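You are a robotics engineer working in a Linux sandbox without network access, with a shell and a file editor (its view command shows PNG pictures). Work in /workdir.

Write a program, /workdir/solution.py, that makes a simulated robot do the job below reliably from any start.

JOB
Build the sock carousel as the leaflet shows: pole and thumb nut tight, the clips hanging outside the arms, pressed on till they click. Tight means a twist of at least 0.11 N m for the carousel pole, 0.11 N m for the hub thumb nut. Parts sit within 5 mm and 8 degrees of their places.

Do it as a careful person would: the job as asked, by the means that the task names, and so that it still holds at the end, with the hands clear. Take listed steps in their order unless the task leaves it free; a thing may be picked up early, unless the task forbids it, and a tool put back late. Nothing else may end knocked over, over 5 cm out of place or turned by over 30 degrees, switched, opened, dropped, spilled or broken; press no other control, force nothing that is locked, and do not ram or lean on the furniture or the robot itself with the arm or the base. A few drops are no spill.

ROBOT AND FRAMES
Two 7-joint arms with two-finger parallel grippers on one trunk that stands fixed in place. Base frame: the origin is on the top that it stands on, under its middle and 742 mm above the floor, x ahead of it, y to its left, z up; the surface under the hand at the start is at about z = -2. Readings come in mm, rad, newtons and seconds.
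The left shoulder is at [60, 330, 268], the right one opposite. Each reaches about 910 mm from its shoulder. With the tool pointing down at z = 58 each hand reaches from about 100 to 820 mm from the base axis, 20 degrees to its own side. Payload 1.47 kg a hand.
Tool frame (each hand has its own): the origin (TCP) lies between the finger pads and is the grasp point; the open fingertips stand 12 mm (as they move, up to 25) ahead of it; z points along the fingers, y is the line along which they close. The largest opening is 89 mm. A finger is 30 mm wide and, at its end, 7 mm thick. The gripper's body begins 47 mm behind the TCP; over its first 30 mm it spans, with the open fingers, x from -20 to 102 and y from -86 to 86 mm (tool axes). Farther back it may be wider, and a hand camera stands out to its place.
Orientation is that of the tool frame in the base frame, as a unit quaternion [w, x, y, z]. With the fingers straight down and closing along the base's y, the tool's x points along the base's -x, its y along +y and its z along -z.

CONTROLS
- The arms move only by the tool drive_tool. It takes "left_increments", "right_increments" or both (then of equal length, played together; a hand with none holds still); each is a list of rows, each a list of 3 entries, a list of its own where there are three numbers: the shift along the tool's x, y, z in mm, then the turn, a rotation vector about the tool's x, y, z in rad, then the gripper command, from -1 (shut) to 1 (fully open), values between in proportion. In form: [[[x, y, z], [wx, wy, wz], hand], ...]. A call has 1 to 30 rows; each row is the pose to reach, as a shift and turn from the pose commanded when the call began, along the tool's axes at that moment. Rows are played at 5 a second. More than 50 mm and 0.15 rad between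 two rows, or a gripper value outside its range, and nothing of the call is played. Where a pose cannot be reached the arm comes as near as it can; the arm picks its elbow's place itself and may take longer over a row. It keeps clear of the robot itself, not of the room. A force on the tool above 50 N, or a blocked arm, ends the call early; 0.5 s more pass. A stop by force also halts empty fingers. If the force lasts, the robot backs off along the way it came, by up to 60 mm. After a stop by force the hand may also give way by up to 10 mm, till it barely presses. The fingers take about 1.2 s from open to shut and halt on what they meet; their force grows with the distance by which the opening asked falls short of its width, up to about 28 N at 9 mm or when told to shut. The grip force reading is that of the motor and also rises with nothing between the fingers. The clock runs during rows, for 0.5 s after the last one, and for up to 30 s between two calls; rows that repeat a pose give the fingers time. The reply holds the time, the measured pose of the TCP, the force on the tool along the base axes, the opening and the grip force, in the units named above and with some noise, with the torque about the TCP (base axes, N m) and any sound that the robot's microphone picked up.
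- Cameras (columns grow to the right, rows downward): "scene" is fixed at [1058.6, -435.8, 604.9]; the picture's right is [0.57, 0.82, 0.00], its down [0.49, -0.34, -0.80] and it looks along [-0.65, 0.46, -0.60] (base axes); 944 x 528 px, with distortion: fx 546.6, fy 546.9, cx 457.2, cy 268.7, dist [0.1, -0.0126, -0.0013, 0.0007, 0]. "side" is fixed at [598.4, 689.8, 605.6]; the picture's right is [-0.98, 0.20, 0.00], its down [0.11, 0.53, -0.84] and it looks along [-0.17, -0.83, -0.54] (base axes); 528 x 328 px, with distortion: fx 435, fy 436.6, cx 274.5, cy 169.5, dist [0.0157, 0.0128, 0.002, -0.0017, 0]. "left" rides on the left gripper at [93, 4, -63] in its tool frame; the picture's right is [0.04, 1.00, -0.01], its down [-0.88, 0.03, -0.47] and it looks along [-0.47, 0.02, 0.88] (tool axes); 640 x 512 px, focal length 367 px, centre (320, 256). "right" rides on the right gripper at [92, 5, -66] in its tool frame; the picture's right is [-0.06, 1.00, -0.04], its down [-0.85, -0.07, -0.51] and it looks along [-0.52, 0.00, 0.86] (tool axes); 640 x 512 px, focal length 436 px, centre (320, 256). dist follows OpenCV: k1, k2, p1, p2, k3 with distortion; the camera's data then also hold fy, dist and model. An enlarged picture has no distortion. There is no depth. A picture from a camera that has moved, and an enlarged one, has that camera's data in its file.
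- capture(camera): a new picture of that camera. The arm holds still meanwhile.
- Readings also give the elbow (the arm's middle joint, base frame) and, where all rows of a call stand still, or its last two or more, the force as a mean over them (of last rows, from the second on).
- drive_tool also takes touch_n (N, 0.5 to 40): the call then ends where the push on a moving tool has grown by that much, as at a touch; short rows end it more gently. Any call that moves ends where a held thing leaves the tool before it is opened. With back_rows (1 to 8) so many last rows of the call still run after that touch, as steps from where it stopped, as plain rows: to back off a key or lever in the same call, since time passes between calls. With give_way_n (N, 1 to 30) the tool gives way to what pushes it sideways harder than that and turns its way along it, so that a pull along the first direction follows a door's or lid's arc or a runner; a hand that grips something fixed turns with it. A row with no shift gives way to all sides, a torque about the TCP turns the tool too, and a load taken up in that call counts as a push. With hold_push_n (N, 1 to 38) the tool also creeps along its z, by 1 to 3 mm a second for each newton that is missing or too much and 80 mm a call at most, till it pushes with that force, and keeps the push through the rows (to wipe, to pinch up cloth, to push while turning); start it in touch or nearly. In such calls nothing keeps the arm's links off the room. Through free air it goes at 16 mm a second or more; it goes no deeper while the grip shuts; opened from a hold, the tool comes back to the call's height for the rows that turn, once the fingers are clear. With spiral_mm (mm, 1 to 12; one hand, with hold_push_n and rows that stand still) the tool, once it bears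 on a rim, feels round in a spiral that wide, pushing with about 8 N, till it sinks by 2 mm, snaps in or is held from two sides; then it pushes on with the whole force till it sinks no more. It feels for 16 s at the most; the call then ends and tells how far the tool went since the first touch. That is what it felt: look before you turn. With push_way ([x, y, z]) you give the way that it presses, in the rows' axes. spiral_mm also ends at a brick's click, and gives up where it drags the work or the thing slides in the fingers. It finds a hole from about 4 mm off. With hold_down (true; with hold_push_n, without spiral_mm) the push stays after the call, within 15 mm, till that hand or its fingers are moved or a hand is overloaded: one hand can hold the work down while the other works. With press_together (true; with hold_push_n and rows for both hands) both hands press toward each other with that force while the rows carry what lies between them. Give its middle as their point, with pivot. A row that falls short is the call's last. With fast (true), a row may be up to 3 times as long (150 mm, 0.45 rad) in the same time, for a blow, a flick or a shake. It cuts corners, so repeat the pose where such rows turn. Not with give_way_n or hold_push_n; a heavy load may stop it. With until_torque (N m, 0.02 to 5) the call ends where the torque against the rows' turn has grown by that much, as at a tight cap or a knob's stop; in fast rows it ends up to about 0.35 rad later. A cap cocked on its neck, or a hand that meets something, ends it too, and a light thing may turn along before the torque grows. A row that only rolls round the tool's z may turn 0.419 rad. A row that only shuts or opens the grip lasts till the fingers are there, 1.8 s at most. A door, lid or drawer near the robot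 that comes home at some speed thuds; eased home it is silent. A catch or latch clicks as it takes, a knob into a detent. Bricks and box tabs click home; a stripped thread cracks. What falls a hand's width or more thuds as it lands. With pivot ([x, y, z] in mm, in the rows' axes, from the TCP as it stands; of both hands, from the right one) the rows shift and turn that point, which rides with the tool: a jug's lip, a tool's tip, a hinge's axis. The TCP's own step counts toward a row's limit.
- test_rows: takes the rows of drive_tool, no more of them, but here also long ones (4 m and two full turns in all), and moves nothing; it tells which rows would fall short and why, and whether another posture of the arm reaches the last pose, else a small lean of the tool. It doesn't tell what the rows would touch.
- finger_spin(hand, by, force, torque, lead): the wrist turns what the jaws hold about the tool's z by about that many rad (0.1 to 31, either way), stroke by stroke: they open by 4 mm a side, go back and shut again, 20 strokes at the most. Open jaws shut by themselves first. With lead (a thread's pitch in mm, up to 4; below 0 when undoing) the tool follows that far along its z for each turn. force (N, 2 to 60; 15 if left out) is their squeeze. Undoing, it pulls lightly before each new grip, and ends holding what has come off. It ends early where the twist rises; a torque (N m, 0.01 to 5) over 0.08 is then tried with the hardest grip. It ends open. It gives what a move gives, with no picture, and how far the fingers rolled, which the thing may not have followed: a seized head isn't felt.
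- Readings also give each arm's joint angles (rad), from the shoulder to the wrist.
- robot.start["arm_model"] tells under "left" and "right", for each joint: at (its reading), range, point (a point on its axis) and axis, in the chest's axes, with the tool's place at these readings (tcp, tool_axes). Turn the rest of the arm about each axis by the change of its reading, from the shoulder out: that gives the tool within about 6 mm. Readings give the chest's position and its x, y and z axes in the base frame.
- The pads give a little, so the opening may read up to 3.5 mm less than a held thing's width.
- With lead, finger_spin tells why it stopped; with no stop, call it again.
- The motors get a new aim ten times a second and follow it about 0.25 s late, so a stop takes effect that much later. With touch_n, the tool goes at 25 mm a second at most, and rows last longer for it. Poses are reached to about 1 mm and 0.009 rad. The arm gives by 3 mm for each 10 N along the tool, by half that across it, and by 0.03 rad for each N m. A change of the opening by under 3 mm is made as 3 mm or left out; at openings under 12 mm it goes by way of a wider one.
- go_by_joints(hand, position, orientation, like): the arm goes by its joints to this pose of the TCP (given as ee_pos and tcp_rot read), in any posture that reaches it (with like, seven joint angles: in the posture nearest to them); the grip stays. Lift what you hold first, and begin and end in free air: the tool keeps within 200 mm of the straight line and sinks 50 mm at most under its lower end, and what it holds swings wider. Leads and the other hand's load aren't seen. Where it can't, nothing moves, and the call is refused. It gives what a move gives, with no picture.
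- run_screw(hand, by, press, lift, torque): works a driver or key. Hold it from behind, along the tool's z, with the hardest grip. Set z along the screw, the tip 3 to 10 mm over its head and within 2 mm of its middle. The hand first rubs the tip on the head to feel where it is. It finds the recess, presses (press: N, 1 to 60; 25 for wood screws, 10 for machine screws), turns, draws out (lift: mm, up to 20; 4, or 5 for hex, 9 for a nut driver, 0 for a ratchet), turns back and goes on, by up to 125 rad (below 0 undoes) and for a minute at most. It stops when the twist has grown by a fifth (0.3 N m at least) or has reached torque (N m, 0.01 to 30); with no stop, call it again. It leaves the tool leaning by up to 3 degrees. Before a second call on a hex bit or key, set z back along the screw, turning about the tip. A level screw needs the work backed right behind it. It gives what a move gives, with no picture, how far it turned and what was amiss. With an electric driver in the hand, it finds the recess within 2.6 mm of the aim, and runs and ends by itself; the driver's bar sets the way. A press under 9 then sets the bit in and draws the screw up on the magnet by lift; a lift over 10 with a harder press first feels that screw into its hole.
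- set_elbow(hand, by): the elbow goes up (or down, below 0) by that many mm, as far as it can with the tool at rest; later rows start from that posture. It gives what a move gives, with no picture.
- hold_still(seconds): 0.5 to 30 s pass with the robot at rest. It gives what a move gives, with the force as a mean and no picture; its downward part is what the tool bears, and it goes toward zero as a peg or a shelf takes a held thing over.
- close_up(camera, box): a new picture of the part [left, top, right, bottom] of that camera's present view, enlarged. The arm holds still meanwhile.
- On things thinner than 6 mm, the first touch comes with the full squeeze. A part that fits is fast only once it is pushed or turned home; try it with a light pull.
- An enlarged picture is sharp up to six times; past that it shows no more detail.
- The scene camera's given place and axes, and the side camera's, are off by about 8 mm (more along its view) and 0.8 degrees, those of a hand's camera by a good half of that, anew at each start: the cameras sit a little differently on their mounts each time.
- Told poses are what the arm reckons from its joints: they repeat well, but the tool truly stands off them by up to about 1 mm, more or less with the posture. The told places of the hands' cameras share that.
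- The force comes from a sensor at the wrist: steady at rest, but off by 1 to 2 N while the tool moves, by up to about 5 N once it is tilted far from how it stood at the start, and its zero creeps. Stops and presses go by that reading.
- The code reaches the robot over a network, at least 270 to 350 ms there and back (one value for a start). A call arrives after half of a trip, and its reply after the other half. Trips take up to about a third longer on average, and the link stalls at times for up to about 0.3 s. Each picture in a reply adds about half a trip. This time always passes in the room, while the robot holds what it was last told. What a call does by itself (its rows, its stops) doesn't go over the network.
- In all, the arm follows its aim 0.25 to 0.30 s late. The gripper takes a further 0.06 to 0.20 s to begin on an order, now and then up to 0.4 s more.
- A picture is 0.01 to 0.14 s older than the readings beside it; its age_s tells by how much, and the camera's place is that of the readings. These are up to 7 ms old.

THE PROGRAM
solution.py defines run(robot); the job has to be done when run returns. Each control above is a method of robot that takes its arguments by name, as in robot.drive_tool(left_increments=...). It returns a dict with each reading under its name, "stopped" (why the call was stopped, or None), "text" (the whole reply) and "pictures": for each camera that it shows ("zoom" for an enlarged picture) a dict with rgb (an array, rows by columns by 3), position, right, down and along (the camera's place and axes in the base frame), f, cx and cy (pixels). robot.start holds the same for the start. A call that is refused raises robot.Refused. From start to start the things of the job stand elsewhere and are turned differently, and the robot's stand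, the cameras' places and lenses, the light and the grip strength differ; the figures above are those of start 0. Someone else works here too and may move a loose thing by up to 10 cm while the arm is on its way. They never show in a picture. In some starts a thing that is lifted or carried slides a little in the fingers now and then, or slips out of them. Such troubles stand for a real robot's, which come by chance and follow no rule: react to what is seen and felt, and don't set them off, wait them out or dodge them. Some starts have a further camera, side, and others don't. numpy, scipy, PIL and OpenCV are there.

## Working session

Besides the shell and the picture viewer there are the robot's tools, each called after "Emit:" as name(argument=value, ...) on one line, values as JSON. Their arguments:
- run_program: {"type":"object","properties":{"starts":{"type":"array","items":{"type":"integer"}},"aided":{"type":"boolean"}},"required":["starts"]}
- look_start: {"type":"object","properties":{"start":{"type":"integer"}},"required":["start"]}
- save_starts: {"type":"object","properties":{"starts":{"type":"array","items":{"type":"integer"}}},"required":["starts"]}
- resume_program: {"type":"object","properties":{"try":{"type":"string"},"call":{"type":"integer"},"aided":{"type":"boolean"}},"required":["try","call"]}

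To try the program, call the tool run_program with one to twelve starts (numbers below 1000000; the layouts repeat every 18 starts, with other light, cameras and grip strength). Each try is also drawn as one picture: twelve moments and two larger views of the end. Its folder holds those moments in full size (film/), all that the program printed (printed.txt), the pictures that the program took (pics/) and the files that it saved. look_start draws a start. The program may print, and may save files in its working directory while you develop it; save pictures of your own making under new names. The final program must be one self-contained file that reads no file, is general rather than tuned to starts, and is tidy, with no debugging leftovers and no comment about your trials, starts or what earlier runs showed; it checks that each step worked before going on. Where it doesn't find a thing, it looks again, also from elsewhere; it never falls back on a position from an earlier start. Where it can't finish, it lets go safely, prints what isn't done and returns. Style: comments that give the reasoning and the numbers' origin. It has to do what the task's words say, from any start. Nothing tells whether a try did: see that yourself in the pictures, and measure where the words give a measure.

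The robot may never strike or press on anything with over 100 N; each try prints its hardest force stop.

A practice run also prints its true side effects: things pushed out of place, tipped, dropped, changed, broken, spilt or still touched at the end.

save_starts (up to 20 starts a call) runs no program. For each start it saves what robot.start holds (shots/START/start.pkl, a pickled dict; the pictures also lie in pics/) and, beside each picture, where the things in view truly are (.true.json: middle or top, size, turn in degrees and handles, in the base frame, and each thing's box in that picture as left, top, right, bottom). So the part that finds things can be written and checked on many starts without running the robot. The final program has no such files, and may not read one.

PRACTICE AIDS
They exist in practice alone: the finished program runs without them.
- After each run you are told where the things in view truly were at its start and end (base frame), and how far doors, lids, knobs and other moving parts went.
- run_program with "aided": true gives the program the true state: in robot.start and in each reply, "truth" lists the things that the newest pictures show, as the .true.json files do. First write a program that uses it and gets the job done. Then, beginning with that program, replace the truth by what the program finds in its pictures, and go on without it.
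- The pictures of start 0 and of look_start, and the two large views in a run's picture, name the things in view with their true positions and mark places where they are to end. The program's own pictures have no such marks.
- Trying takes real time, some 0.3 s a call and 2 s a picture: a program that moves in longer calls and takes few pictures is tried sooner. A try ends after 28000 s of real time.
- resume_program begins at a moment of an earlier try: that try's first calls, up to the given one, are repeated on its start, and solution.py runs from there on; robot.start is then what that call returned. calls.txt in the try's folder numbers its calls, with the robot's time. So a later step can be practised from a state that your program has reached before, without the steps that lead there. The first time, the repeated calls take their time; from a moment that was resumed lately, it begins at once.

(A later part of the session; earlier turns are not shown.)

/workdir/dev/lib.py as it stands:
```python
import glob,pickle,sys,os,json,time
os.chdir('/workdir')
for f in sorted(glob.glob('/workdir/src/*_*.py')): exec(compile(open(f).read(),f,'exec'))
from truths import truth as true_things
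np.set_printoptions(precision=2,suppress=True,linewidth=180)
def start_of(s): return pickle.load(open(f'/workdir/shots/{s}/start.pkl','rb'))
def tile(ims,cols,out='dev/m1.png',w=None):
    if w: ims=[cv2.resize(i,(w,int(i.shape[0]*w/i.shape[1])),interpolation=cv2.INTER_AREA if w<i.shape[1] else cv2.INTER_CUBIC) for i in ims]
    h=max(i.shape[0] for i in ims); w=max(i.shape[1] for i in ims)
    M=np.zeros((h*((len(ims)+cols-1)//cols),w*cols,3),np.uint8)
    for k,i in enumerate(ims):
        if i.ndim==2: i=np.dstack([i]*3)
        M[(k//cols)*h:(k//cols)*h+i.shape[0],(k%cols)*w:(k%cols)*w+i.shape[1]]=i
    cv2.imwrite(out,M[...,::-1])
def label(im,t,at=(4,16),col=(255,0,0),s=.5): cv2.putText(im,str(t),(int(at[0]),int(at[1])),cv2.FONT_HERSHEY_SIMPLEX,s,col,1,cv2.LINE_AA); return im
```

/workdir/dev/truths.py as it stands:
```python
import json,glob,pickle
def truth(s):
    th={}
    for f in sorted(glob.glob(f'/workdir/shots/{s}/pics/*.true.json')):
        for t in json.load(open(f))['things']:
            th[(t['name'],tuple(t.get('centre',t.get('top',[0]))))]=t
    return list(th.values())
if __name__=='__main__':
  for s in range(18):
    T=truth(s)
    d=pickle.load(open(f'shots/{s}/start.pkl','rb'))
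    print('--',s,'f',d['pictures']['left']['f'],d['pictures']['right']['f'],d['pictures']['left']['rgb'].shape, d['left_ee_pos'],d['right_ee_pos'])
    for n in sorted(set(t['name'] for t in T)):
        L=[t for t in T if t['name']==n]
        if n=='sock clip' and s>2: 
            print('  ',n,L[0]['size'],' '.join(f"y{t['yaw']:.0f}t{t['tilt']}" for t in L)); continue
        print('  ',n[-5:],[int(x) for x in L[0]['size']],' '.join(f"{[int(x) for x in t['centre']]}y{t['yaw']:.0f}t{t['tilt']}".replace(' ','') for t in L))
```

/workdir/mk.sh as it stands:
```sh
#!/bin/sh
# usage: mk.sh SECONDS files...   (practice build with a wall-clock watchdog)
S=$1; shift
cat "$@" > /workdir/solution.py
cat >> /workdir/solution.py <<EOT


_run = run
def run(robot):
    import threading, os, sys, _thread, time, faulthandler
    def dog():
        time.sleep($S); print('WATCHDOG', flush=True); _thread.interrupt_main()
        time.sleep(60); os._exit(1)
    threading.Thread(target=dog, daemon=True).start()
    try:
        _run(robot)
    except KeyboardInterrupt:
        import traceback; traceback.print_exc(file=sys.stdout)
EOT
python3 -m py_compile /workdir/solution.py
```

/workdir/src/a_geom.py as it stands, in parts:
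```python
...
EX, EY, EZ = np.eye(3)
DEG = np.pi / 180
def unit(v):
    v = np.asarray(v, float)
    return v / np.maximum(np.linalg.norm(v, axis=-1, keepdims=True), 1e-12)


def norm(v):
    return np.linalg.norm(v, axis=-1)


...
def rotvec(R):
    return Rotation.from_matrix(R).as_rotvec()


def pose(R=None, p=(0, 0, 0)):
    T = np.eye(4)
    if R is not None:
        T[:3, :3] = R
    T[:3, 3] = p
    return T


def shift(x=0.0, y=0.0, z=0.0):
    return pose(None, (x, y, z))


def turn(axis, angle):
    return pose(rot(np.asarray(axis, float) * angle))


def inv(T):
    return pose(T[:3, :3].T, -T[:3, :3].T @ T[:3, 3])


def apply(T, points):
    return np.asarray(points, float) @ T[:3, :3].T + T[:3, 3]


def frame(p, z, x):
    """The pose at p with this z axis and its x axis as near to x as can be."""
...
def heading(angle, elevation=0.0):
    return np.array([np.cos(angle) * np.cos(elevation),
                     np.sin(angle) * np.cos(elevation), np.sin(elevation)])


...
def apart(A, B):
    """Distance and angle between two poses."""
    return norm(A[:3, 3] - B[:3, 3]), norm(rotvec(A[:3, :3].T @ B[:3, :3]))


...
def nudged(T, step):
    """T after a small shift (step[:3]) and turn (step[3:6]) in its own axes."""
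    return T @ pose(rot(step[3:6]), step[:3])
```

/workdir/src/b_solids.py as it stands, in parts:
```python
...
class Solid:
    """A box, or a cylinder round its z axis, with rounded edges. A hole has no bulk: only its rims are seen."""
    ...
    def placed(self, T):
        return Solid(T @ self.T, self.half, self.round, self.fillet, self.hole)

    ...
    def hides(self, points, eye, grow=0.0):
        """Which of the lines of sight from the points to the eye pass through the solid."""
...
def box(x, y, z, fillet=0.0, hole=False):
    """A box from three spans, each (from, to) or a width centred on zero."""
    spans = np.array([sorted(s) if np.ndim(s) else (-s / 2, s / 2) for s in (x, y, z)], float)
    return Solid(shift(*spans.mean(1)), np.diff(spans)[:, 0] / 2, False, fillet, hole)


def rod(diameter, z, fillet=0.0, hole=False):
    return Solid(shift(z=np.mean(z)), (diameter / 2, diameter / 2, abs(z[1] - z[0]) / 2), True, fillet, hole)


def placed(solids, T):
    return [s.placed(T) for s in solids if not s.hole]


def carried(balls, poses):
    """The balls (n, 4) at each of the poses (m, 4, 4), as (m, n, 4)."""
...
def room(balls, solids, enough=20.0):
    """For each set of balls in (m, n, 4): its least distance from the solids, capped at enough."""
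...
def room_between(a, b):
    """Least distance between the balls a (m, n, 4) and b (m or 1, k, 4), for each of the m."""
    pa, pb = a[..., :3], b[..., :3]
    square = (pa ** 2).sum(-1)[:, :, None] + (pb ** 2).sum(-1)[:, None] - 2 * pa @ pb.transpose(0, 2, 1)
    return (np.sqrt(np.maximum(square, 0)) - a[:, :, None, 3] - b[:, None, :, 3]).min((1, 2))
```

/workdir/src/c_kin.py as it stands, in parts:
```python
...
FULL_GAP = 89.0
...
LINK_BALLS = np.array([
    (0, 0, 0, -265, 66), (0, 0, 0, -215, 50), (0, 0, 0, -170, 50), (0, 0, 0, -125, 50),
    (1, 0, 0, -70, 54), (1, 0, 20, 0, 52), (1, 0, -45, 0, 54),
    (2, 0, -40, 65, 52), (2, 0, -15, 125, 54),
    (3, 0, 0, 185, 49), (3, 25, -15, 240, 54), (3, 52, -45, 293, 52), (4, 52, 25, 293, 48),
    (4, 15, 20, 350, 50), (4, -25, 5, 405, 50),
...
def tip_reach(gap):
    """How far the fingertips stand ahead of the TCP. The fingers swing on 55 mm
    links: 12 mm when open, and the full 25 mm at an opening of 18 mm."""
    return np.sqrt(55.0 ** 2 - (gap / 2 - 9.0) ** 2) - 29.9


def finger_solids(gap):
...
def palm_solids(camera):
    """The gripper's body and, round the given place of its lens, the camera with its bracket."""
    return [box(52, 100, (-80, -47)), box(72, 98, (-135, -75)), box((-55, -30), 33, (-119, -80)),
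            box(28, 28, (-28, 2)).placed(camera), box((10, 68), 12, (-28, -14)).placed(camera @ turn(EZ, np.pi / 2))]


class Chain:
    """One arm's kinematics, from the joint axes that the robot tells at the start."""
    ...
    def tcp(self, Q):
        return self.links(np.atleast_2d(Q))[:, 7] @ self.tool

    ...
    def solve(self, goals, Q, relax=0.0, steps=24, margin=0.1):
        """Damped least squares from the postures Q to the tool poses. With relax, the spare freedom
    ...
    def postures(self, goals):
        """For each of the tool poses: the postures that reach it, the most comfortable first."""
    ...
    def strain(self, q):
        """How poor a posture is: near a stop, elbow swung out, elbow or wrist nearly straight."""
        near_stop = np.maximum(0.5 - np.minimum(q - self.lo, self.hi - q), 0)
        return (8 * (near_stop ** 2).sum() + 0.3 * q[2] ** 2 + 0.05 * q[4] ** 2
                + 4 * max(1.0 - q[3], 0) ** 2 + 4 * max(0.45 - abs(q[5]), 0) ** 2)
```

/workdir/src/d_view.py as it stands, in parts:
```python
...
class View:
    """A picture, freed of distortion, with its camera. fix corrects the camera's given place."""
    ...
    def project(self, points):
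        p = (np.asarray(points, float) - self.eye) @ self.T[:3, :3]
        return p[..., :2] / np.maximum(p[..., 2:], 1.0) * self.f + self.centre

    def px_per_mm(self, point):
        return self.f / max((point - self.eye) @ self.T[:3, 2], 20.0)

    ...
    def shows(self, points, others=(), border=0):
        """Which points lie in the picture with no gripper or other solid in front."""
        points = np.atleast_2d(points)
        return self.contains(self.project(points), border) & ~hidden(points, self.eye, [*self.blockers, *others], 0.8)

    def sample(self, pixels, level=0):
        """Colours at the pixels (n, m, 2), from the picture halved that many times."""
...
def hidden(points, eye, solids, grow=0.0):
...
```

View /workdir/dev/m1.png

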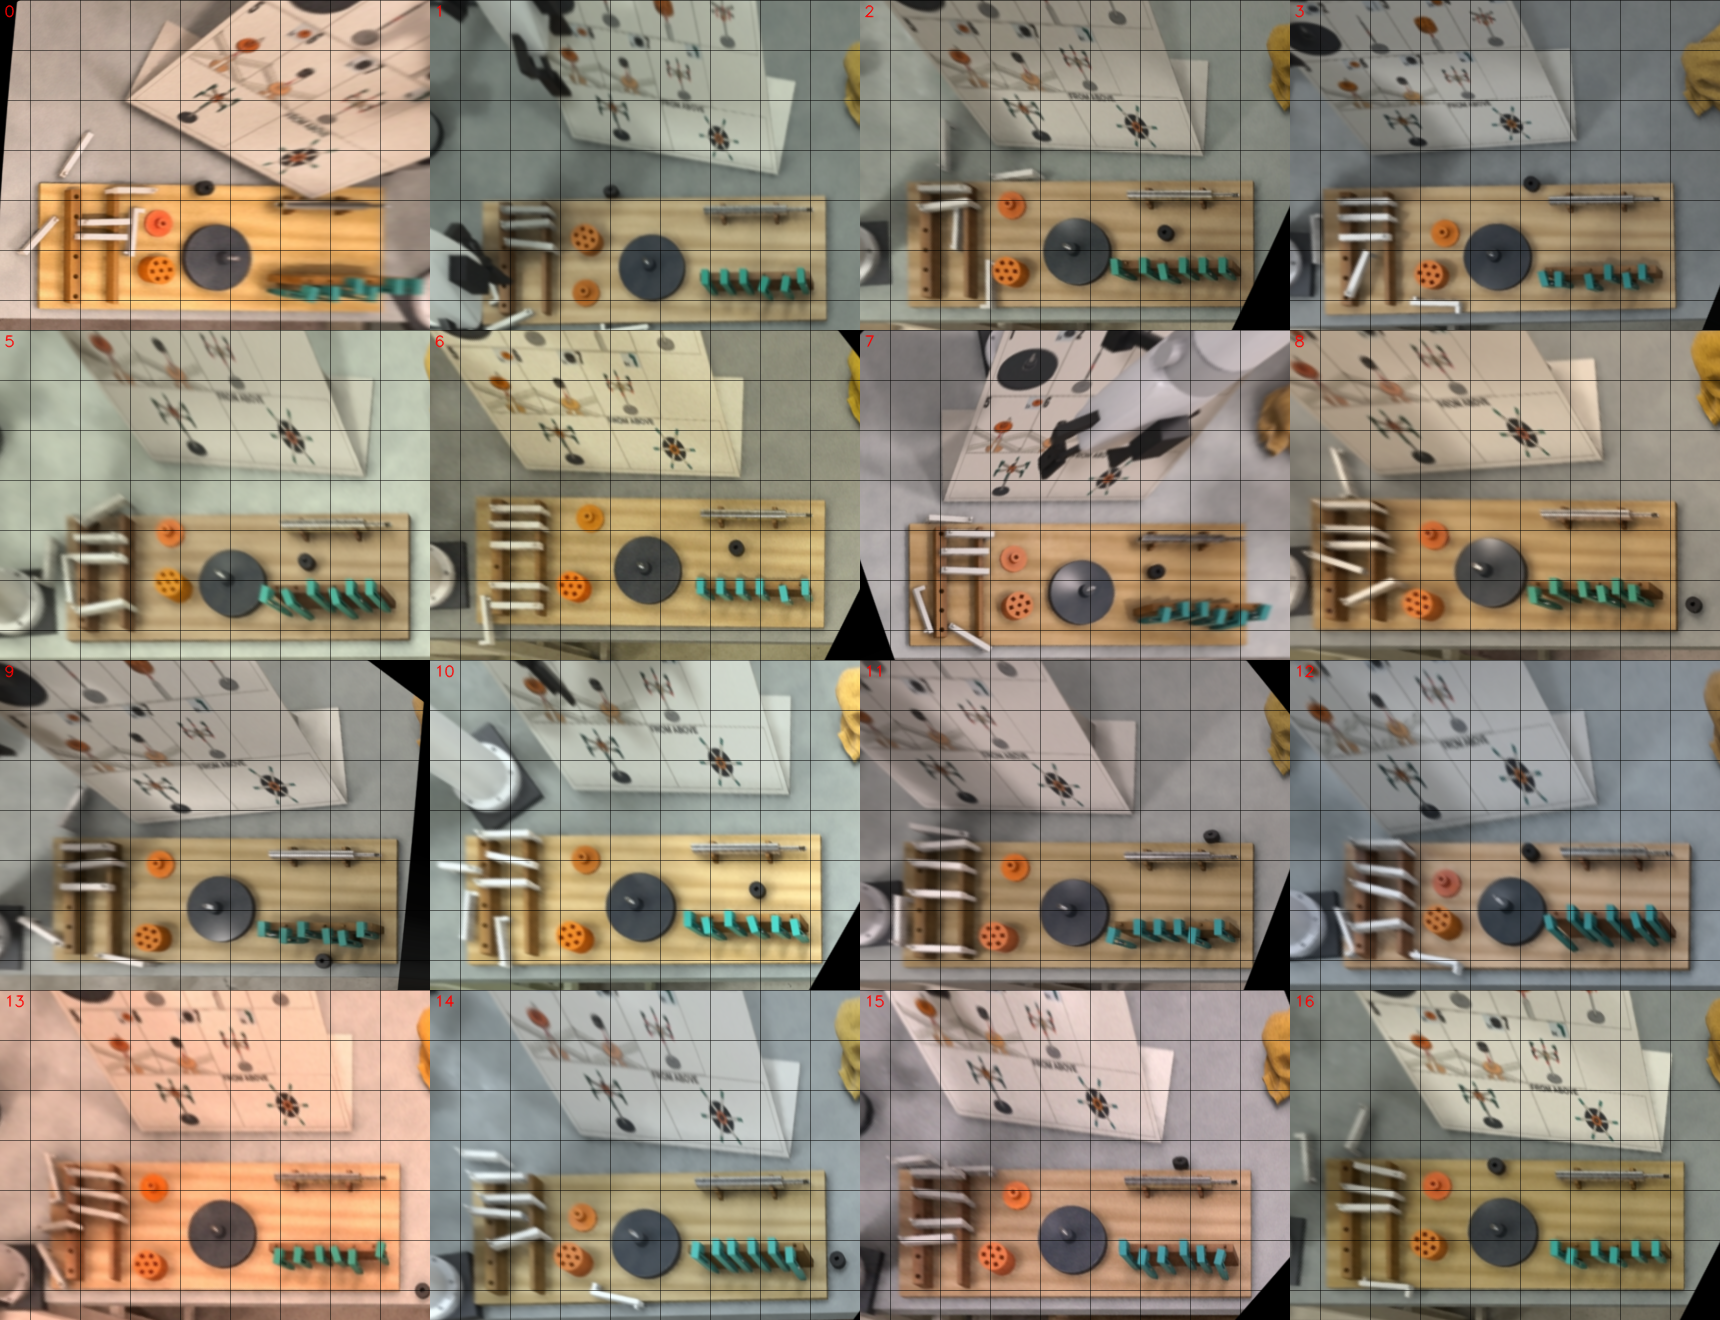

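```bash
cd /workdir && cat > src/e_fit.py <<'E'
# --------------------------------------------------------------------------
# Matching the edges of a shape to the edges in pictures.
# --------------------------------------------------------------------------

class Shape:
    """Solids with sample points every pitch mm along their edges. colour tells, from 0 to 1,
    how well pixel colours suit the thing."""

    def __init__(self, solids, pitch, colour=None):
        self.solids, self.colour = solids, colour
        self.bulk = [s for s in solids if not s.hole]
        rows = [row for k, s in enumerate(solids) for row in self.edge_samples(k, s, pitch)]
        self.core, self.along, self.face_a, self.face_b, self.radius, self.flank, self.owner = (
            np.array(column) for column in zip(*rows))
        self.rim = np.array([solids[k].hole for k in self.owner])
        low, high = np.min([s.low for s in self.bulk], 0), np.max([s.high for s in self.bulk], 0)
        self.middle, self.size = (low + high) / 2, norm(high - low)

    @staticmethod
    def edge_samples(owner, s, pitch):
        """Rows: the centre of the rounding, the edge's direction, the normals of its two faces,
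        the rounding's radius, which flank of a cylinder it is (0 for a true edge), and its solid."""
        def spread(length, least):
            n = max(least, int(round(length / pitch)))
            return (np.arange(n) + 0.5) / n * 2 - 1

        core, inward, rows = s.half - s.fillet, -1 if s.hole else 1, []
        if s.round:
            for angle, end in itertools.product(np.pi * spread(2 * np.pi * s.half[0], 16), (-1, 1)):
                out = heading(angle)
                rows.append((out * core[0] + EZ * end * core[2], np.cross(EZ, out), EZ * end, out * inward, s.fillet, 0))
            for t, flank in itertools.product(spread(2 * core[2], 3), () if s.hole else (-1, 1)):
                rows.append((EZ * t * core[2], EZ, EX, EY, s.half[0], flank))
        else:
            E = np.eye(3)
            for i, j, k in ((0, 2, 1), (1, 2, 0)) if s.hole else ((0, 2, 1), (1, 2, 0), (2, 0, 1)):
                for t, a, b in itertools.product(spread(2 * core[i], 4), (-1, 1), (-1, 1)):
                    rows.append(((E[i] * t * 0.95 + E[j] * a + E[k] * b) * core, E[i], E[j] * a, E[k] * b * inward,
                                 s.fillet, 0))
        R = s.T[:3, :3]
        return [(apply(s.T, c), R @ t, R @ a, R @ b, r, flank, owner) for c, t, a, b, r, flank in rows]

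    def contour(self, eye):
        """Where each sample shows as an edge from the eye, the way out of the solid there,
        whether it faces the eye, and whether it is a silhouette and not a crease."""
        sight = unit(eye - self.core)
        a, b = (self.face_a * sight).sum(1) > 0, (self.face_b * sight).sum(1) > 0
        side, corner = unit(np.cross(self.along, sight)), (self.face_a + self.face_b) * np.sqrt(0.5)
        side *= np.where(self.flank != 0, self.flank, np.sign((side * corner).sum(1)))[:, None]
        silhouette = (a != b) | (self.flank != 0)
        facing = np.where(self.rim, (self.face_a * sight).sum(1) > 0.15, a | b | silhouette)
        return self.core + self.radius[:, None] * np.where(silhouette[:, None], side, corner), side, facing, silhouette

    def visible(self, view, T, others=()):
        """Indices of the samples that show in the view, and which of them border on the background."""
        eye = np.linalg.solve(T[:3, :3], view.eye - T[:3, 3])
        points, side, facing, silhouette = self.contour(eye)
        index = np.flatnonzero(facing)
        for k, s in enumerate(self.solids):
            if not s.hole:
                index = index[~s.hides(points[index], eye, -0.1 - 0.3 * s.fillet) | (self.owner[index] == k)]
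        if len(index):
            index = index[view.shows(apply(T, points[index]), others, 3)]
        beside = points[index] + 0.8 * side[index]
        behind = beside + unit(beside - eye) * self.size
        return index, silhouette[index] & ~self.rim[index] & ~hidden(behind, eye, self.bulk)


class Edges:
    """The picture's edges that lie within reach (mm) of a shape's edges, with the shape at T."""

    def __init__(self, view, shape, T, reach, visible):
        self.index, self.outer = visible
        points, side, _, _ = shape.contour(np.linalg.solve(T[:3, :3], view.eye - T[:3, 3]))
        self.points = points[self.index]
        self.pixels = view.project(apply(T, self.points))
        along = unit(view.project(apply(T, self.points + 0.1 * shape.along[self.index])) - self.pixels)
        outward = view.project(apply(T, self.points + 0.1 * side[self.index])) - self.pixels
        self.normal = along[:, ::-1] * (1, -1)
        self.normal *= np.where((self.normal * outward).sum(1) < 0, -1, 1)[:, None]
        self.scale = view.px_per_mm(apply(T, self.points.mean(0)))
        self.reach = max(reach * self.scale, 1.2)
        level = int(max(0, np.ceil(np.log2(self.reach / 7))))
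        count = int(self.reach * 1.5 / 2 ** level) + 4
        across = np.arange(-count, count + 1) * 2.0 ** level
        line = self.pixels[:, None] + across[:, None] * self.normal[:, None]
        left, mid, right = (view.sample(line + t * 2 ** level * along[:, None], level) for t in (-1.5, 0, 1.5))
        colour = (left + mid + right) / 3
        # Contrast is taken relative to the brightness, so that edges in shadow count too.
        light = colour[:, 1:-1].mean(-1) + 60
        step = norm(colour[:, 2:] - colour[:, :-2]) / light
        slant = norm(right - left)[:, 1:-1] / (1.5 * light)
        before, peak, after = step[:, :-2], step[:, 1:-1], step[:, 2:]
        worth = np.sqrt(np.maximum(peak - 1.2 * slant[:, 1:-1] - 0.012, 0)) * ((peak >= before) & (peak > after))
        sharp = worth.copy()
        if shape.colour is not None:
            suits = shape.colour(colour[self.outer])
            worth[self.outer] *= (0.15 + suits[:, :-4]) * (1.4 - suits[:, 4:])
        at = across[2:-2] + 2 ** level * 0.5 * (before - after) / np.minimum(before - 2 * peak + after, -1e-6)
        worth *= np.exp(-np.minimum((at / self.reach) ** 2, 20))
        best = np.arange(len(worth)), worth.argmax(1)
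        self.found = worth[best] > 1e-3
        self.offset = np.where(self.found, at[best], 0)
        self.strength = np.minimum(sharp[best] / 0.25, 1) * self.found

    def weights(self):
        return self.strength * np.where(self.outer, 1.0, 0.5) / (1 + (self.offset / (0.45 * self.reach)) ** 2) ** 2


def align(terms, sigma, reaches, others=(), start=None):
    """Finds the parameters x, about zero within sigma, that lay the shapes' edges on the pictures'.
    A term is (view, shape, place), where place(x) is the shape's pose as that view sees it.
    Each of the reaches (mm) is one round, from coarse to fine."""
    sigma = np.asarray(sigma, float)
    x = np.zeros(len(sigma)) if start is None else np.array(start, float)
    steps, visible = np.diag(sigma * 1e-3), {}
    for count, reach in enumerate(reaches):
        H, g = np.diag(sigma ** -2.0), -x / sigma ** 2
        for k, (view, shape, place) in enumerate(terms):
            T = place(x)
            if count % 3 == 0:
                visible[k] = shape.visible(view, T, others)
            if len(visible[k][0]) < 4:
                continue
            edges = Edges(view, shape, T, reach, visible[k])
            moved = np.array([place(x + step) for step in steps])
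            pixels = view.project(edges.points @ moved[:, :3, :3].transpose(0, 2, 1) + moved[:, None, :3, 3])
            J = ((pixels - edges.pixels) * edges.normal).sum(-1) / (sigma[:, None] * 1e-3)
            weighted = J * edges.weights() / edges.reach ** 2
            H, g = H + weighted @ J.T, g + weighted @ edges.offset
        x += np.linalg.solve(H, g)
    return x


def about(T, pivot):
    """The function that moves the pose T by six parameters, turning it round its point pivot."""
    there, back = T @ shift(*pivot), shift(*-np.asarray(pivot, float))
    return lambda x: nudged(there, x) @ back


def narrowing(first, last):
    rounds = max(2, int(np.ceil(np.log(first / last) / np.log(1.45))) + 1)
    return [first, *np.geomspace(first, last, rounds)]


def fit(views, shape, T, first=3.0, last=0.4, sigma=(10, 10, 10, 0.3, 0.3, 0.3), others=()):
    """The pose near T, up to about first mm off, at which the shape fits the views."""
    place = about(T, shape.middle)
    return place(align([(view, shape, place) for view in views], sigma, narrowing(first, last), others))


def support(views, shape, T, within=0.5, others=()):
    """The share of the shape's visible edges that the pictures bear out, from 0 to 1."""
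    met, total = 0.0, 8.0
    for view in views:
        visible = shape.visible(view, T, others)
        if len(visible[0]) >= 4:
            edges = Edges(view, shape, T, within, visible)
            weight = np.where(edges.outer | shape.rim[edges.index], 1.0, 0.4)
            met += (weight * edges.strength * (np.abs(edges.offset) < edges.reach)).sum()
            total += weight.sum()
    return met / total


E
cat > src/h_hand.py <<'E'
# --------------------------------------------------------------------------
# Moving a hand.
# --------------------------------------------------------------------------

class Trouble(Exception):
    """A step did not work out; the caller may look again and retry."""


class Hand:
    """One arm with its gripper and camera. load is the part that it holds, at hold in the tool frame."""

    def __init__(self, robot, name, scene):
        self.robot, self.name, self.scene, self.other = robot, name, scene, None
        start = robot.start
        self.chain = Chain(start["arm_model"][name], pose(np.array(start["chest axes"]).T, start["chest position"]))
        self.read(start)
        first = View(start["pictures"][name], name)
        self.mount, self.fix = inv(self.T) @ first.told, np.eye(4)
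        self.f, self.centre, self.size = first.f, first.centre, first.size
        self.grip, self.load, self.hold, self.held_gap = 1.0, None, None, 0.0
        self.random, self.known_balls = np.random.default_rng(0), {}

    # ---- readings

    def read(self, reply):
        if self.name + "_ee_pos" in reply:
            w, x, y, z = reply[self.name + "_tcp_rot"]
            self.T = pose(Rotation.from_quat([x, y, z, w]).as_matrix(), reply[self.name + "_ee_pos"])
            self.q, self.gap = np.array(reply[self.name + "_joint angles"]), reply[self.name + "_finger_gap"]
            self.force = np.array(reply[self.name + "_contact_force"])
            self.torque = np.array(reply[self.name + "_torque"])

    def call(self, control, **arguments):
        reply = getattr(self.robot, control)(**arguments)
        self.read(reply)
        self.other.read(reply)
        return reply

    # ---- shape

    def solids(self, T=None, gap=None):
        gripper = finger_solids(self.gap if gap is None else gap) + palm_solids(self.mount @ self.fix)
        return placed(gripper, self.T if T is None else T)

    def balls(self, gap, fine=False):
        """The gripper as balls in the tool frame: few and large for travelling, or fine for grasping."""
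        key = round(gap), fine
        if key not in self.known_balls:
            solids = self.solids(np.eye(4), key[0])
            if fine:
                tips = [box(31, (s * key[0] / 2, s * (key[0] / 2 + 7)), tip_reach(key[0]) - np.array([2, 0]))
                        for s in (-1, 1)]
                balls = [s.balls(12) for s in solids] + [s.balls(1, 5) for s in tips]
            else:
                balls = [Solid(s.T, np.maximum(s.half, 8) + 1).balls(22, 1.7) for s in solids]
            self.known_balls[key] = np.vstack(balls)
        return self.known_balls[key]

    def travel_balls(self):
        balls = self.balls(self.gap)
        return balls if self.load is None else np.vstack([balls, carried(self.load.kind.balls, [self.hold])[0]])

    def whole_body(self, q=None, tool=None):
        q = self.q if q is None else q
        return np.concatenate([self.chain.balls(q), carried(self.travel_balls() if tool is None else tool,
                                                            self.chain.tcp(q))], 1)

    def clearance(self, Q, solids, tool=None, other=None, arm_only=False):
        """The least room that each posture leaves to the solids, to the other arm and to the arm itself."""
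        Q = np.atleast_2d(Q)
        arm = self.chain.balls(Q)
        tool = carried(self.travel_balls() if tool is None else tool, self.chain.tcp(Q))
        joints = LINK_BALLS[:, 0]
        moving, outer = arm[:, joints >= 2], np.concatenate([arm[:, joints >= 6], tool], 1)
        other = self.other.whole_body() if other is None else other
        least = [room(moving, solids, 40), room_between(outer, arm[:, joints <= 3]),
                 room_between(tool, arm[:, (joints == 4) | (joints == 5)]) + 10, room_between(moving, other)]
        if not arm_only:
            least += [room(tool, solids, 40), room_between(tool, other)]
        return np.min(least, 0)

    # ---- travelling by the joints

    def plan(self, goal, margin=18.0):
        """Postures that lead to the goal in straight joint moves, clear of everything; or None."""
        solids, tool, other = self.scene.solids(), self.travel_balls(), self.other.whole_body()
        ends = np.array([self.q, goal])
        at_ends, end_places = self.clearance(ends, solids, tool, other), self.chain.tcp(ends)[:, :3, 3]

        def free(a, b):
            count = int(np.abs(b - a) @ (650, 650, 450, 500, 280, 280, 110) / 35) + 3
            Q = np.linspace(a, b, count)
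            for some in (Q[count // 8::max(count // 4, 1)], Q):
                # Near a cramped start or goal the room may be as small as it is there.
                away = norm(self.chain.tcp(some)[:, None, :3, 3] - end_places)
                need = np.minimum(margin, (at_ends - 1.5 + 0.12 * away).min(1))
                if (self.clearance(some, solids, tool, other) < need).any():
                    return False
            return True

        if free(*ends):
            return [goal]
        # Grow a tree from each end, first to raised poses, then at random, until they see each other.
        trees = [[[q]] for q in ends]
        middle = ends.mean(0)
        for attempt in range(70):
            side = attempt % 2
            branch = trees[side][0 if attempt < 10 else self.random.integers(len(trees[side]))]
            if attempt < 10:
                seed, rise = ((middle, 120), (branch[0], 100), (branch[0], 200), (middle, 250), (branch[0], 320))[attempt // 2]
                (q,), (good,) = self.chain.solve(shift(z=rise) @ self.chain.tcp(seed), [seed])
            else:
                towards = self.rest_posture() if attempt % 4 < 2 else ends[1 - side]
                q = branch[-1] + (towards - branch[-1]) * self.random.uniform(0, 1, 7) + self.random.normal(0, 0.2, 7)
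                good = ((q > self.chain.lo + 0.1) & (q < self.chain.hi - 0.1)).all() and q[3] > 0.7
            if not good or not free(branch[-1], q):
                continue
            trees[side].append(branch + [q])
            for opposite in sorted(trees[1 - side], key=lambda b: norm(b[-1] - q))[:3]:
                if free(q, opposite[-1]):
                    path = branch + [q] + opposite[::-1]
                    return (path[::-1] if side else path)[1:]
        return None

    def joint_move(self, q, splits=3):
        """One straight joint move; in halves where the robot would refuse it whole."""
        way = self.chain.tcp(np.linspace(self.q, q, 9))
        places = way[:, :3, 3]
        # The robot allows 200 mm off the straight line and 50 mm under the lower end.
        wide = norm(places - np.linspace(places[0], places[-1], 9)).max() > 160
        if not splits or not (wide or places[[0, -1], 2].min() - places[:, 2].min() > 35):
            x, y, z, w = Rotation.from_matrix(way[-1, :3, :3]).as_quat().tolist()
            try:
                reply = self.call("go_by_joints", hand=self.name, position=places[-1].tolist(),
                                  orientation=[w, x, y, z], like=q.tolist())
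                return not reply["stopped"] and np.abs(self.q - q).max() < 0.8
            except self.robot.Refused:
                if not splits:
                    return False
        return self.joint_move((self.q + q) / 2, splits - 1) and self.joint_move(q, splits - 1)

    def go(self, q):
        """Travels to the posture; tells whether it got there."""
        for margin in (18.0, 32.0):
            path = self.plan(q, margin)
            if path is None:
                return False
            if all(self.joint_move(step) for step in path):
                return True
        return False

    def effort(self, q):
        return self.chain.strain(q) + np.abs(q - self.q) @ (0.15, 0.15, 0.15, 0.15, 0.15, 0.15, 0.06)

    def reachable(self, poses, margin=20.0, other=None):
        """(index, posture) for each way to stand freely at one of the tool poses, least effort first."""
        ways = [(k, q) for k, some in enumerate(self.chain.postures(poses)) for q in some]
        if ways:
            free = self.clearance([q for _, q in ways], self.scene.solids(), other=other) > margin
            ways = [way for way, ok in zip(ways, free) if ok]
        return sorted(ways, key=lambda way: self.effort(way[1]))

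    def rest_posture(self):
        """Folded up high and swung to its own side, out of the other arm's way and of the cameras'."""
        return np.array([-0.45, -0.45, 0.0, 1.85, 0.0, 1.7, np.clip(self.q[6], -2.6, 2.6)])

    def rest(self):
        return np.abs(self.q - self.rest_posture())[:6].max() < 0.3 or self.go(self.rest_posture())

    # ---- straight moves and the grip

    def rows(self, T, step=40.0):
        distance, angle = apart(self.T, T)
        count = max(1, int(np.ceil(max(distance / step, angle / 0.13))))
        D = inv(self.T) @ T
        return [[(D[:3, 3] * k / count).tolist(), (rotvec(D[:3, :3]) * k / count).tolist(), self.grip]
                for k in range(1, count + 1)]

    def drive(self, rows, **options):
        return self.call("drive_tool", **{self.name + "_increments": rows}, **options)

    def still(self, count=1, **options):
        return self.drive([[[0, 0, 0], [0, 0, 0], self.grip]] * count, **options)

    def slide(self, T, step=40.0, **options):
        """Moves the tool straight to T, step mm a row; ends early where the robot stops it."""
        for _ in range(6):
            rows = self.rows(T, step)
            reply = self.drive(rows[:30], **options)
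            if reply["stopped"] or len(rows) <= 30:
                break
        return reply

    def settle(self, T, within=0.2):
        """Corrects the millimetre by which a move may miss its pose."""
        for _ in range(4):
            distance, angle = apart(self.T, T)
            if distance < within and angle < 0.004:
                break
            rows = self.rows(T, 15.0)[:28]
            self.drive(rows + rows[-1:] * 2)

    def jaws(self, gap):
        self.grip = float(np.clip(2 * gap / FULL_GAP - 1, -1, 1))
        return self.still()

    # ---- the camera

    def view(self, picture):
        blockers = self.solids()[:10] + self.other.solids()
        return View(picture, self.name, self.fix, blockers)

    def snap(self, point=None, radius=None):
        """A picture; with a point and a radius, enlarged to show just that ball."""
        if point is not None:
            p = apply(inv(self.T @ self.mount @ self.fix), point)
            scale = self.f / max(p[2], 30.0)
            area = zoom_box(p[:2] * scale + self.centre, radius * scale * norm(p) / max(p[2], 30.0), self.size)
            if area:
                return self.view(self.robot.close_up(camera=self.name, box=area)["pictures"]["zoom"])
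        return self.view(self.robot.capture(camera=self.name)["pictures"][self.name])

    def viewing_poses(self, point, way, distance, rolls=8):
        """Tool poses that put the camera that far from the point along way. The point comes
        a little above the picture's middle, since the fingers fill its lower part."""
        camera = frame(point + way * distance, -way, EY)
        return [camera @ turn(EZ, roll) @ turn(EX, -0.1) @ inv(self.mount @ self.fix)
                for roll in np.arange(rolls) * 2 * np.pi / rolls]

    def look(self, point, ways, distance, radius=None):
        """Looks at the point from the first of the directions that the arm can take; or None."""
        for way in ways:
            for _, q in self.reachable(self.viewing_poses(point, way, distance))[:2]:
                if self.go(q):
                    return self.snap(None if radius is None else point, radius)
        return None


def zoom_box(pixel, radius, size):
    """The part of a picture round a pixel for close_up, or None where there is little to gain."""
    half = size / size.min() * max(radius, size.min() / 12)
    if half[0] > 0.45 * size[0]:
        return None
    pixel = np.clip(pixel, half, size - half)
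    return [int(round(v)) for v in (*(pixel - half), *(pixel + half))]


E
cat > exp/base2.py <<'E'
import pickle,time
np.set_printoptions(precision=2,suppress=True,linewidth=160)
def truth(r,name): return [t for t in r['truth'] if t['name']==name]
def pack(v): return dict(rgb=v.rgb,position=v.told[:3,3],along=v.told[:3,2],right=v.told[:3,0],f=v.f,cx=v.centre[0],cy=v.centre[1],camera=v.camera,T=v.T,blockers=[(s.T,s.half,s.round) for s in v.blockers])
E
cat >> dev/lib.py <<'E'
def unpack(p,fix=None):
    v=View(p,p['camera'],fix,[Solid(*b) for b in p['blockers']])
    if fix is None: v.T=p['T']
    return v
def draw(view,shape,T,im=None,S=1.0,others=(),col=None,within=0.4):
    if im is None: im=cv2.resize(view.rgb,None,fx=S,fy=S,interpolation=cv2.INTER_CUBIC)
    vis=shape.visible(view,T,others)
    if len(vis[0])<4: return im
    e=Edges(view,shape,T,within,vis)
    for p,ok in zip((e.pixels+.5)*S-.5,(e.strength>.3)&(np.abs(e.offset)<e.reach)):
        cv2.circle(im,(int(p[0]*16),int(p[1]*16)),18,col or ((0,255,0) if ok else (255,0,255)),-1,cv2.LINE_AA,4)
    return im
E
cat > exp/e4.py <<'E'
class Sc:
    def solids(self): return self.S
def run(robot):
    sc=Sc(); p=truth(robot.start,'carousel pole')[0]
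    B=shift(*p['centre'])@turn(EZ,(p['yaw']-90)*DEG)@shift(-225,-110,-16)
    sc.S=placed([box(3000,3000,(-100,30)),box((90,330),(-80,0),(0,65)),box((-230,330),(150,500),(0,100)),box((-230,330),(200,500),(0,200)),box((-230,330),(250,500),(0,330))],B)+[rod(120,(0,1200))]
    R=Hand(robot,'right',sc); L=Hand(robot,'left',sc); R.other=L; L.other=R
    print(L.rest(),L.T[:3,3]); log=[]
    def looks(h,tag,X,rad,specs):
        for az,el,d in specs:
            t=time.process_time()
            v=h.look(np.array(X,float),[heading(az*DEG,el*DEG)],d,rad)
            print(tag,az,el,d,v is not None,'%.1f'%(time.process_time()-t),end='; ')
            if v: log.append((tag,h.T,h.q,pack(v)))
        print()
    looks(R,'board',B[:3,3],None,[(180,80,520),(250,55,450),(200,50,450)])
    looks(R,'board',apply(B,(200,0,0)),None,[(180,65,350),(230,50,350)])
    looks(R,'board',apply(B,(-230,0,0)),None,[(0,70,350),(270,55,350)])
    looks(R,'leaf',apply(B,(50,250,150)),None,[(250,30,550),(280,45,500)])
    ring=[(180,55,200),(120,55,200),(60,60,200),(0,60,200),(300,50,220),(240,45,230),(180,88,190),(200,75,360)]
    looks(R,'hub',truth(robot.start,'arm hub')[0]['centre'],42,ring)
    looks(R,'cover',truth(robot.start,'hub cover')[0]['centre'],42,ring[3:7])
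    looks(R,'base',B[:3,3]+[0,0,20],80,ring[:2]+ring[4:7])
    looks(R,'stud',B[:3,3]+[0,0,20],25,ring[:2]+ring[4:7])
    looks(R,'nut',truth(robot.start,'hub thumb nut')[0]['centre'],28,[(180,40,260),(240,35,260),(210,60,220),(270,40,260)])
    looks(R,'pole',p['centre'],120,[(180,60,260),(240,45,260),(210,70,260),(270,45,260)])
    looks(R,'clip',truth(robot.start,'sock clip')[0]['centre'],42,[(180,35,260),(240,35,260),(150,40,260),(210,70,220),(290,35,260)])
    A=sorted(truth(robot.start,'carousel arm'),key=lambda t:-t['centre'][0])
    for k in range(3): looks(R,'arm%d'%k,A[k]['centre'],58,[(0,50,220),(70,50,220),(290,50,220),(0,85,220)])
    print(R.rest(),R.T[:3,3])
    looks(L,'hubL',truth(robot.start,'arm hub')[0]['centre'],42,ring+[(120,40,300),(160,45,300)])
    pickle.dump((robot.start['truth'],B,log),open('log.pkl','wb'))
E
./mk.sh 900 src/*_*.py exp/base2.py exp/e4.py
```

```text
(no output)
```

Emit:
run_program(starts=[16,3], aided=true)

```text
start 16: the program ran to its end; ended at 239 s after 131 calls; force stops 0; side effects: none; picture: runs/011_start16/film.png
truly, at the start (base frame, mm): arm hub middle [395.0, -293.0, 15.0], turned -82.0 degrees; hub cover middle [391.0, -178.0, 12.0], turned 99.0 degrees; carousel arm middle [320.0, -380.0, 12.0], turned -178.0 degrees; carousel arm middle [136.0, -153.0, 1.0], turned -80.0 degrees; carousel arm middle [234.0, -87.0, 5.0], turned 84.0 degrees; carousel arm middle [285.0, -241.0, 24.0], turned -174.0 degrees; carousel arm middle [289.0, -210.0, 24.0], turned 178.0 degrees; carousel arm middle [302.0, -171.0, 24.0], turned -7.0 degrees; carousel pole middle [728.0, -128.0, 22.0], turned 96.0 degrees; hub thumb nut middle [504.0, -132.0, 13.0], turned -76.0 degrees; sock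 clip middle [654.0, -284.0, 35.0], turned -84.0 degrees; sock clip middle [683.0, -293.0, 34.0], turned -94.0 degrees; sock clip middle [725.0, -276.0, 35.0], turned -84.0 degrees; sock clip middle [758.0, -283.0, 34.0], turned -88.0 degrees; sock clip middle [796.0, -269.0, 35.0], turned -84.0 degrees; sock clip middle [831.0, -265.0, 35.0], turned -84.0 degrees
truly, at the end (base frame, mm): arm hub middle [395.0, -293.0, 15.0], turned -82.0 degrees; hub cover middle [391.0, -178.0, 12.0], turned 99.0 degrees; carousel arm middle [320.0, -380.0, 12.0], turned -178.0 degrees; carousel arm middle [136.0, -153.0, 1.0], turned -80.0 degrees; carousel arm middle [234.0, -87.0, 5.0], turned 84.0 degrees; carousel arm middle [285.0, -241.0, 24.0], turned -174.0 degrees; carousel arm middle [289.0, -210.0, 24.0], turned 178.0 degrees; carousel arm middle [302.0, -171.0, 24.0], turned -7.0 degrees; carousel pole middle [728.0, -128.0, 22.0], turned 96.0 degrees; hub thumb nut middle [504.0, -132.0, 13.0], turned -76.0 degrees; sock clip middle [654.0, -284.0, 35.0], turned -84.0 degrees; sock clip middle [683.0, -293.0, 34.0], turned -94.0 degrees; sock clip middle [725.0, -276.0, 35.0], turned -84.0 degrees; sock clip middle [758.0, -283.0, 34.0], turned -88.0 degrees; sock clip middle [796.0, -269.0, 35.0], turned -84.0 degrees; sock clip middle [831.0, -265.0, 35.0], turned -84.0 degrees
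True [356.5 473.8 446.3]
board 180 80 520 True 0.0; board 250 55 450 True 0.0; board 200 50 450 True 0.0; 
board 180 65 350 True 0.0; board 230 50 350 True 0.0; 
board 0 70 350 True 0.0; board 270 55 350 True 0.0; 
leaf 250 30 550 True 0.0; leaf 280 45 500 True 0.0; 
hub 180 55 200 True 0.0; hub 120 55 200 True 0.0; hub 60 60 200 True 0.1; hub 0 60 200 True 0.0; hub 300 50 220 True 0.0; hub 240 45 230 True 0.0; hub 180 88 190 True 0.0; hub 200 75 360 True 0.0; 
cover 0 60 200 True 0.0; cover 300 50 220 True 0.0; cover 240 45 230 True 0.0; cover 180 88 190 True 0.0; 
base 180 55 200 True 0.0; base 120 55 200 True 0.0; base 300 50 220 True 0.0; base 240 45 230 True 0.0; base 180 88 190 True 0.0; 
stud 180 55 200 True 0.0; stud 120 55 200 True 0.0; stud 300 50 220 True 0.0; stud 240 45 230 True 0.0; stud 180 88 190 True 0.0; 
nut 180 40 260 True 0.1; nut 240 35 260 True 0.0; nut 210 60 220 True 0.0; nut 270 40 260 True 0.0; 
pole 180 60 260 True 0.0; pole 240 45 260 True 0.0; pole 210 70 260 True 0.0; pole 270 45 260 True 0.0; 
clip 180 35 260 True 0.0; clip 240 35 260 True 0.0; clip 150 40 260 True 0.0; clip 210 70 220 True 0.0; clip 290 35 260 True 0.0; 
arm0 0 50 220 True 0.0; arm0 70 50 220 True 0.0; arm0 290 50 220 True 0.0; arm0 0 85 220 True 0.0; 
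arm1 0 50 220 True 0.0; arm1 70 50 220 False 0.0; arm1 290 50 220 True 0.0; arm1 0 85 220 True 0.0; 
arm2 0 50 220 True 0.0; arm2 70 50 220 False 0.0; arm2 290 50 220 True 0.0; arm2 0 85 220 True 0.0; 
True [ 358.4 -473.   445.3]
hubL 180 55 200 True 0.1; hubL 120 55 200 True 0.0; hubL 60 60 200 True 0.0; hubL 0 60 200 True 0.0; hubL 300 50 220 False 0.0; hubL 240 45 230 False 0.0; hubL 180 88 190 False 0.0; hubL 200 75 360 True 0.0; hubL 120 40 300 False 0.0; hubL 160 45 300 True 0.0;

start 3: the program ran to its end; ended at 237 s after 123 calls; force stops 0; side effects: none; picture: runs/011_start3/film.png
truly, at the start (base frame, mm): arm hub middle [394.0, -343.0, 11.0], turned 173.0 degrees; hub cover middle [412.0, -255.0, 7.0], turned 64.0 degrees; carousel arm middle [150.0, -277.0, -1.0], turned -85.0 degrees; carousel arm middle [256.0, -349.0, 19.0], turned -109.0 degrees; carousel arm middle [403.0, -403.0, 7.0], turned -179.0 degrees; carousel arm middle [269.0, -276.0, 21.0], turned 3.0 degrees; carousel arm middle [266.0, -236.0, 21.0], turned -177.0 degrees; carousel arm middle [265.0, -205.0, 21.0], turned -176.0 degrees; carousel pole middle [740.0, -179.0, 18.0], turned 93.0 degrees; hub thumb nut middle [587.0, -150.0, 9.0], turned -91.0 degrees; sock clip middle [641.0, -348.0, 31.0], turned -74.0 degrees; sock clip middle [671.0, -348.0, 31.0], turned -89.0 degrees; sock clip middle [730.0, -351.0, 30.0], turned -78.0 degrees; sock clip middle [767.0, -333.0, 32.0], turned -87.0 degrees; sock clip middle [803.0, -345.0, 31.0], turned -80.0 degrees; sock clip middle [833.0, -329.0, 32.0], turned -86.0 degrees
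truly, at the end (base frame, mm): arm hub middle [394.0, -343.0, 11.0], turned 173.0 degrees; hub cover middle [412.0, -255.0, 7.0], turned 64.0 degrees; carousel arm middle [150.0, -277.0, -1.0], turned -85.0 degrees; carousel arm middle [256.0, -349.0, 19.0], turned -109.0 degrees; carousel arm middle [403.0, -403.0, 7.0], turned -179.0 degrees; carousel arm middle [269.0, -276.0, 21.0], turned 3.0 degrees; carousel arm middle [266.0, -236.0, 21.0], turned -177.0 degrees; carousel arm middle [265.0, -205.0, 21.0], turned -176.0 degrees; carousel pole middle [740.0, -179.0, 18.0], turned 93.0 degrees; hub thumb nut middle [587.0, -150.0, 9.0], turned -91.0 degrees; sock clip middle [641.0, -348.0, 31.0], turned -74.0 degrees; sock clip middle [671.0, -348.0, 31.0], turned -89.0 degrees; sock clip middle [730.0, -351.0, 30.0], turned -78.0 degrees; sock clip middle [767.0, -333.0, 32.0], turned -87.0 degrees; sock clip middle [803.0, -345.0, 31.0], turned -80.0 degrees; sock clip middle [833.0, -329.0, 32.0], turned -86.0 degrees
True [358.5 473.6 445.4]
board 180 80 520 True 0.0; board 250 55 450 True 0.0; board 200 50 450 True 0.0; 
board 180 65 350 True 0.0; board 230 50 350 True 0.0; 
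board 0 70 350 True 0.0; board 270 55 350 True 0.0; 
leaf 250 30 550 True 0.0; leaf 280 45 500 True 0.0; 
hub 180 55 200 True 0.0; hub 120 55 200 True 0.0; hub 60 60 200 True 0.0; hub 0 60 200 True 0.0; hub 300 50 220 True 0.0; hub 240 45 230 True 0.0; hub 180 88 190 True 0.0; hub 200 75 360 True 0.0; 
cover 0 60 200 True 0.0; cover 300 50 220 True 0.0; cover 240 45 230 True 0.0; cover 180 88 190 True 0.0; 
base 180 55 200 True 0.0; base 120 55 200 True 0.0; base 300 50 220 True 0.0; base 240 45 230 True 0.0; base 180 88 190 True 0.0; 
stud 180 55 200 True 0.0; stud 120 55 200 True 0.0; stud 300 50 220 True 0.0; stud 240 45 230 True 0.0; stud 180 88 190 True 0.0; 
nut 180 40 260 True 0.0; nut 240 35 260 True 0.0; nut 210 60 220 True 0.0; nut 270 40 260 True 0.0; 
pole 180 60 260 True 0.0; pole 240 45 260 True 0.0; pole 210 70 260 True 0.0; pole 270 45 260 True 0.0; 
clip 180 35 260 True 0.0; clip 240 35 260 True 0.0; clip 150 40 260 True 0.0; clip 210 70 220 True 0.0; clip 290 35 260 True 0.0; 
arm0 0 50 220 True 0.0; arm0 70 50 220 True 0.0; arm0 290 50 220 True 0.0; arm0 0 85 220 True 0.0; 
arm1 0 50 220 True 0.0; arm1 70 50 220 False 0.0; arm1 290 50 220 True 0.0; arm1 0 85 220 True 0.0; 
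arm2 0 50 220 True 0.0; arm2 70 50 220 False 0.0; arm2 290 50 220 True 0.0; arm2 0 85 220 True 0.0; 
True [ 357.4 -473.4  446.2]
hubL 180 55 200 False 0.0; hubL 120 55 200 False 0.0; hubL 60 60 200 True 0.1; hubL 0 60 200 False 0.0; hubL 300 50 220 False 0.0; hubL 240 45 230 False 0.0; hubL 180 88 190 False 0.0; hubL 200 75 360 True 0.0; hubL 120 40 300 False 0.0; hubL 160 45 300 True 0.0;
```

```bash
cd /workdir
cat > /tmp/t.py <<'E'
import sys; sys.path.insert(0,'/workdir/dev')
from lib import *
tr,B,log=pickle.load(open('runs/011_start16/log.pkl','rb'))
g=lambda t:[l[3]['rgb'] for l in log if l[0]==t]
tile(g('nut')[:2]+g('stud')[3:]+g('clip')[:2]+g('clip')[4:]+g('arm0')[3:]+g('arm1')[:1]+g('hub')[6:7]+g('leaf')[:1]+g('board')[:1],4,w=480)
E
python3 /tmp/t.py
```

```text
(no output)
```

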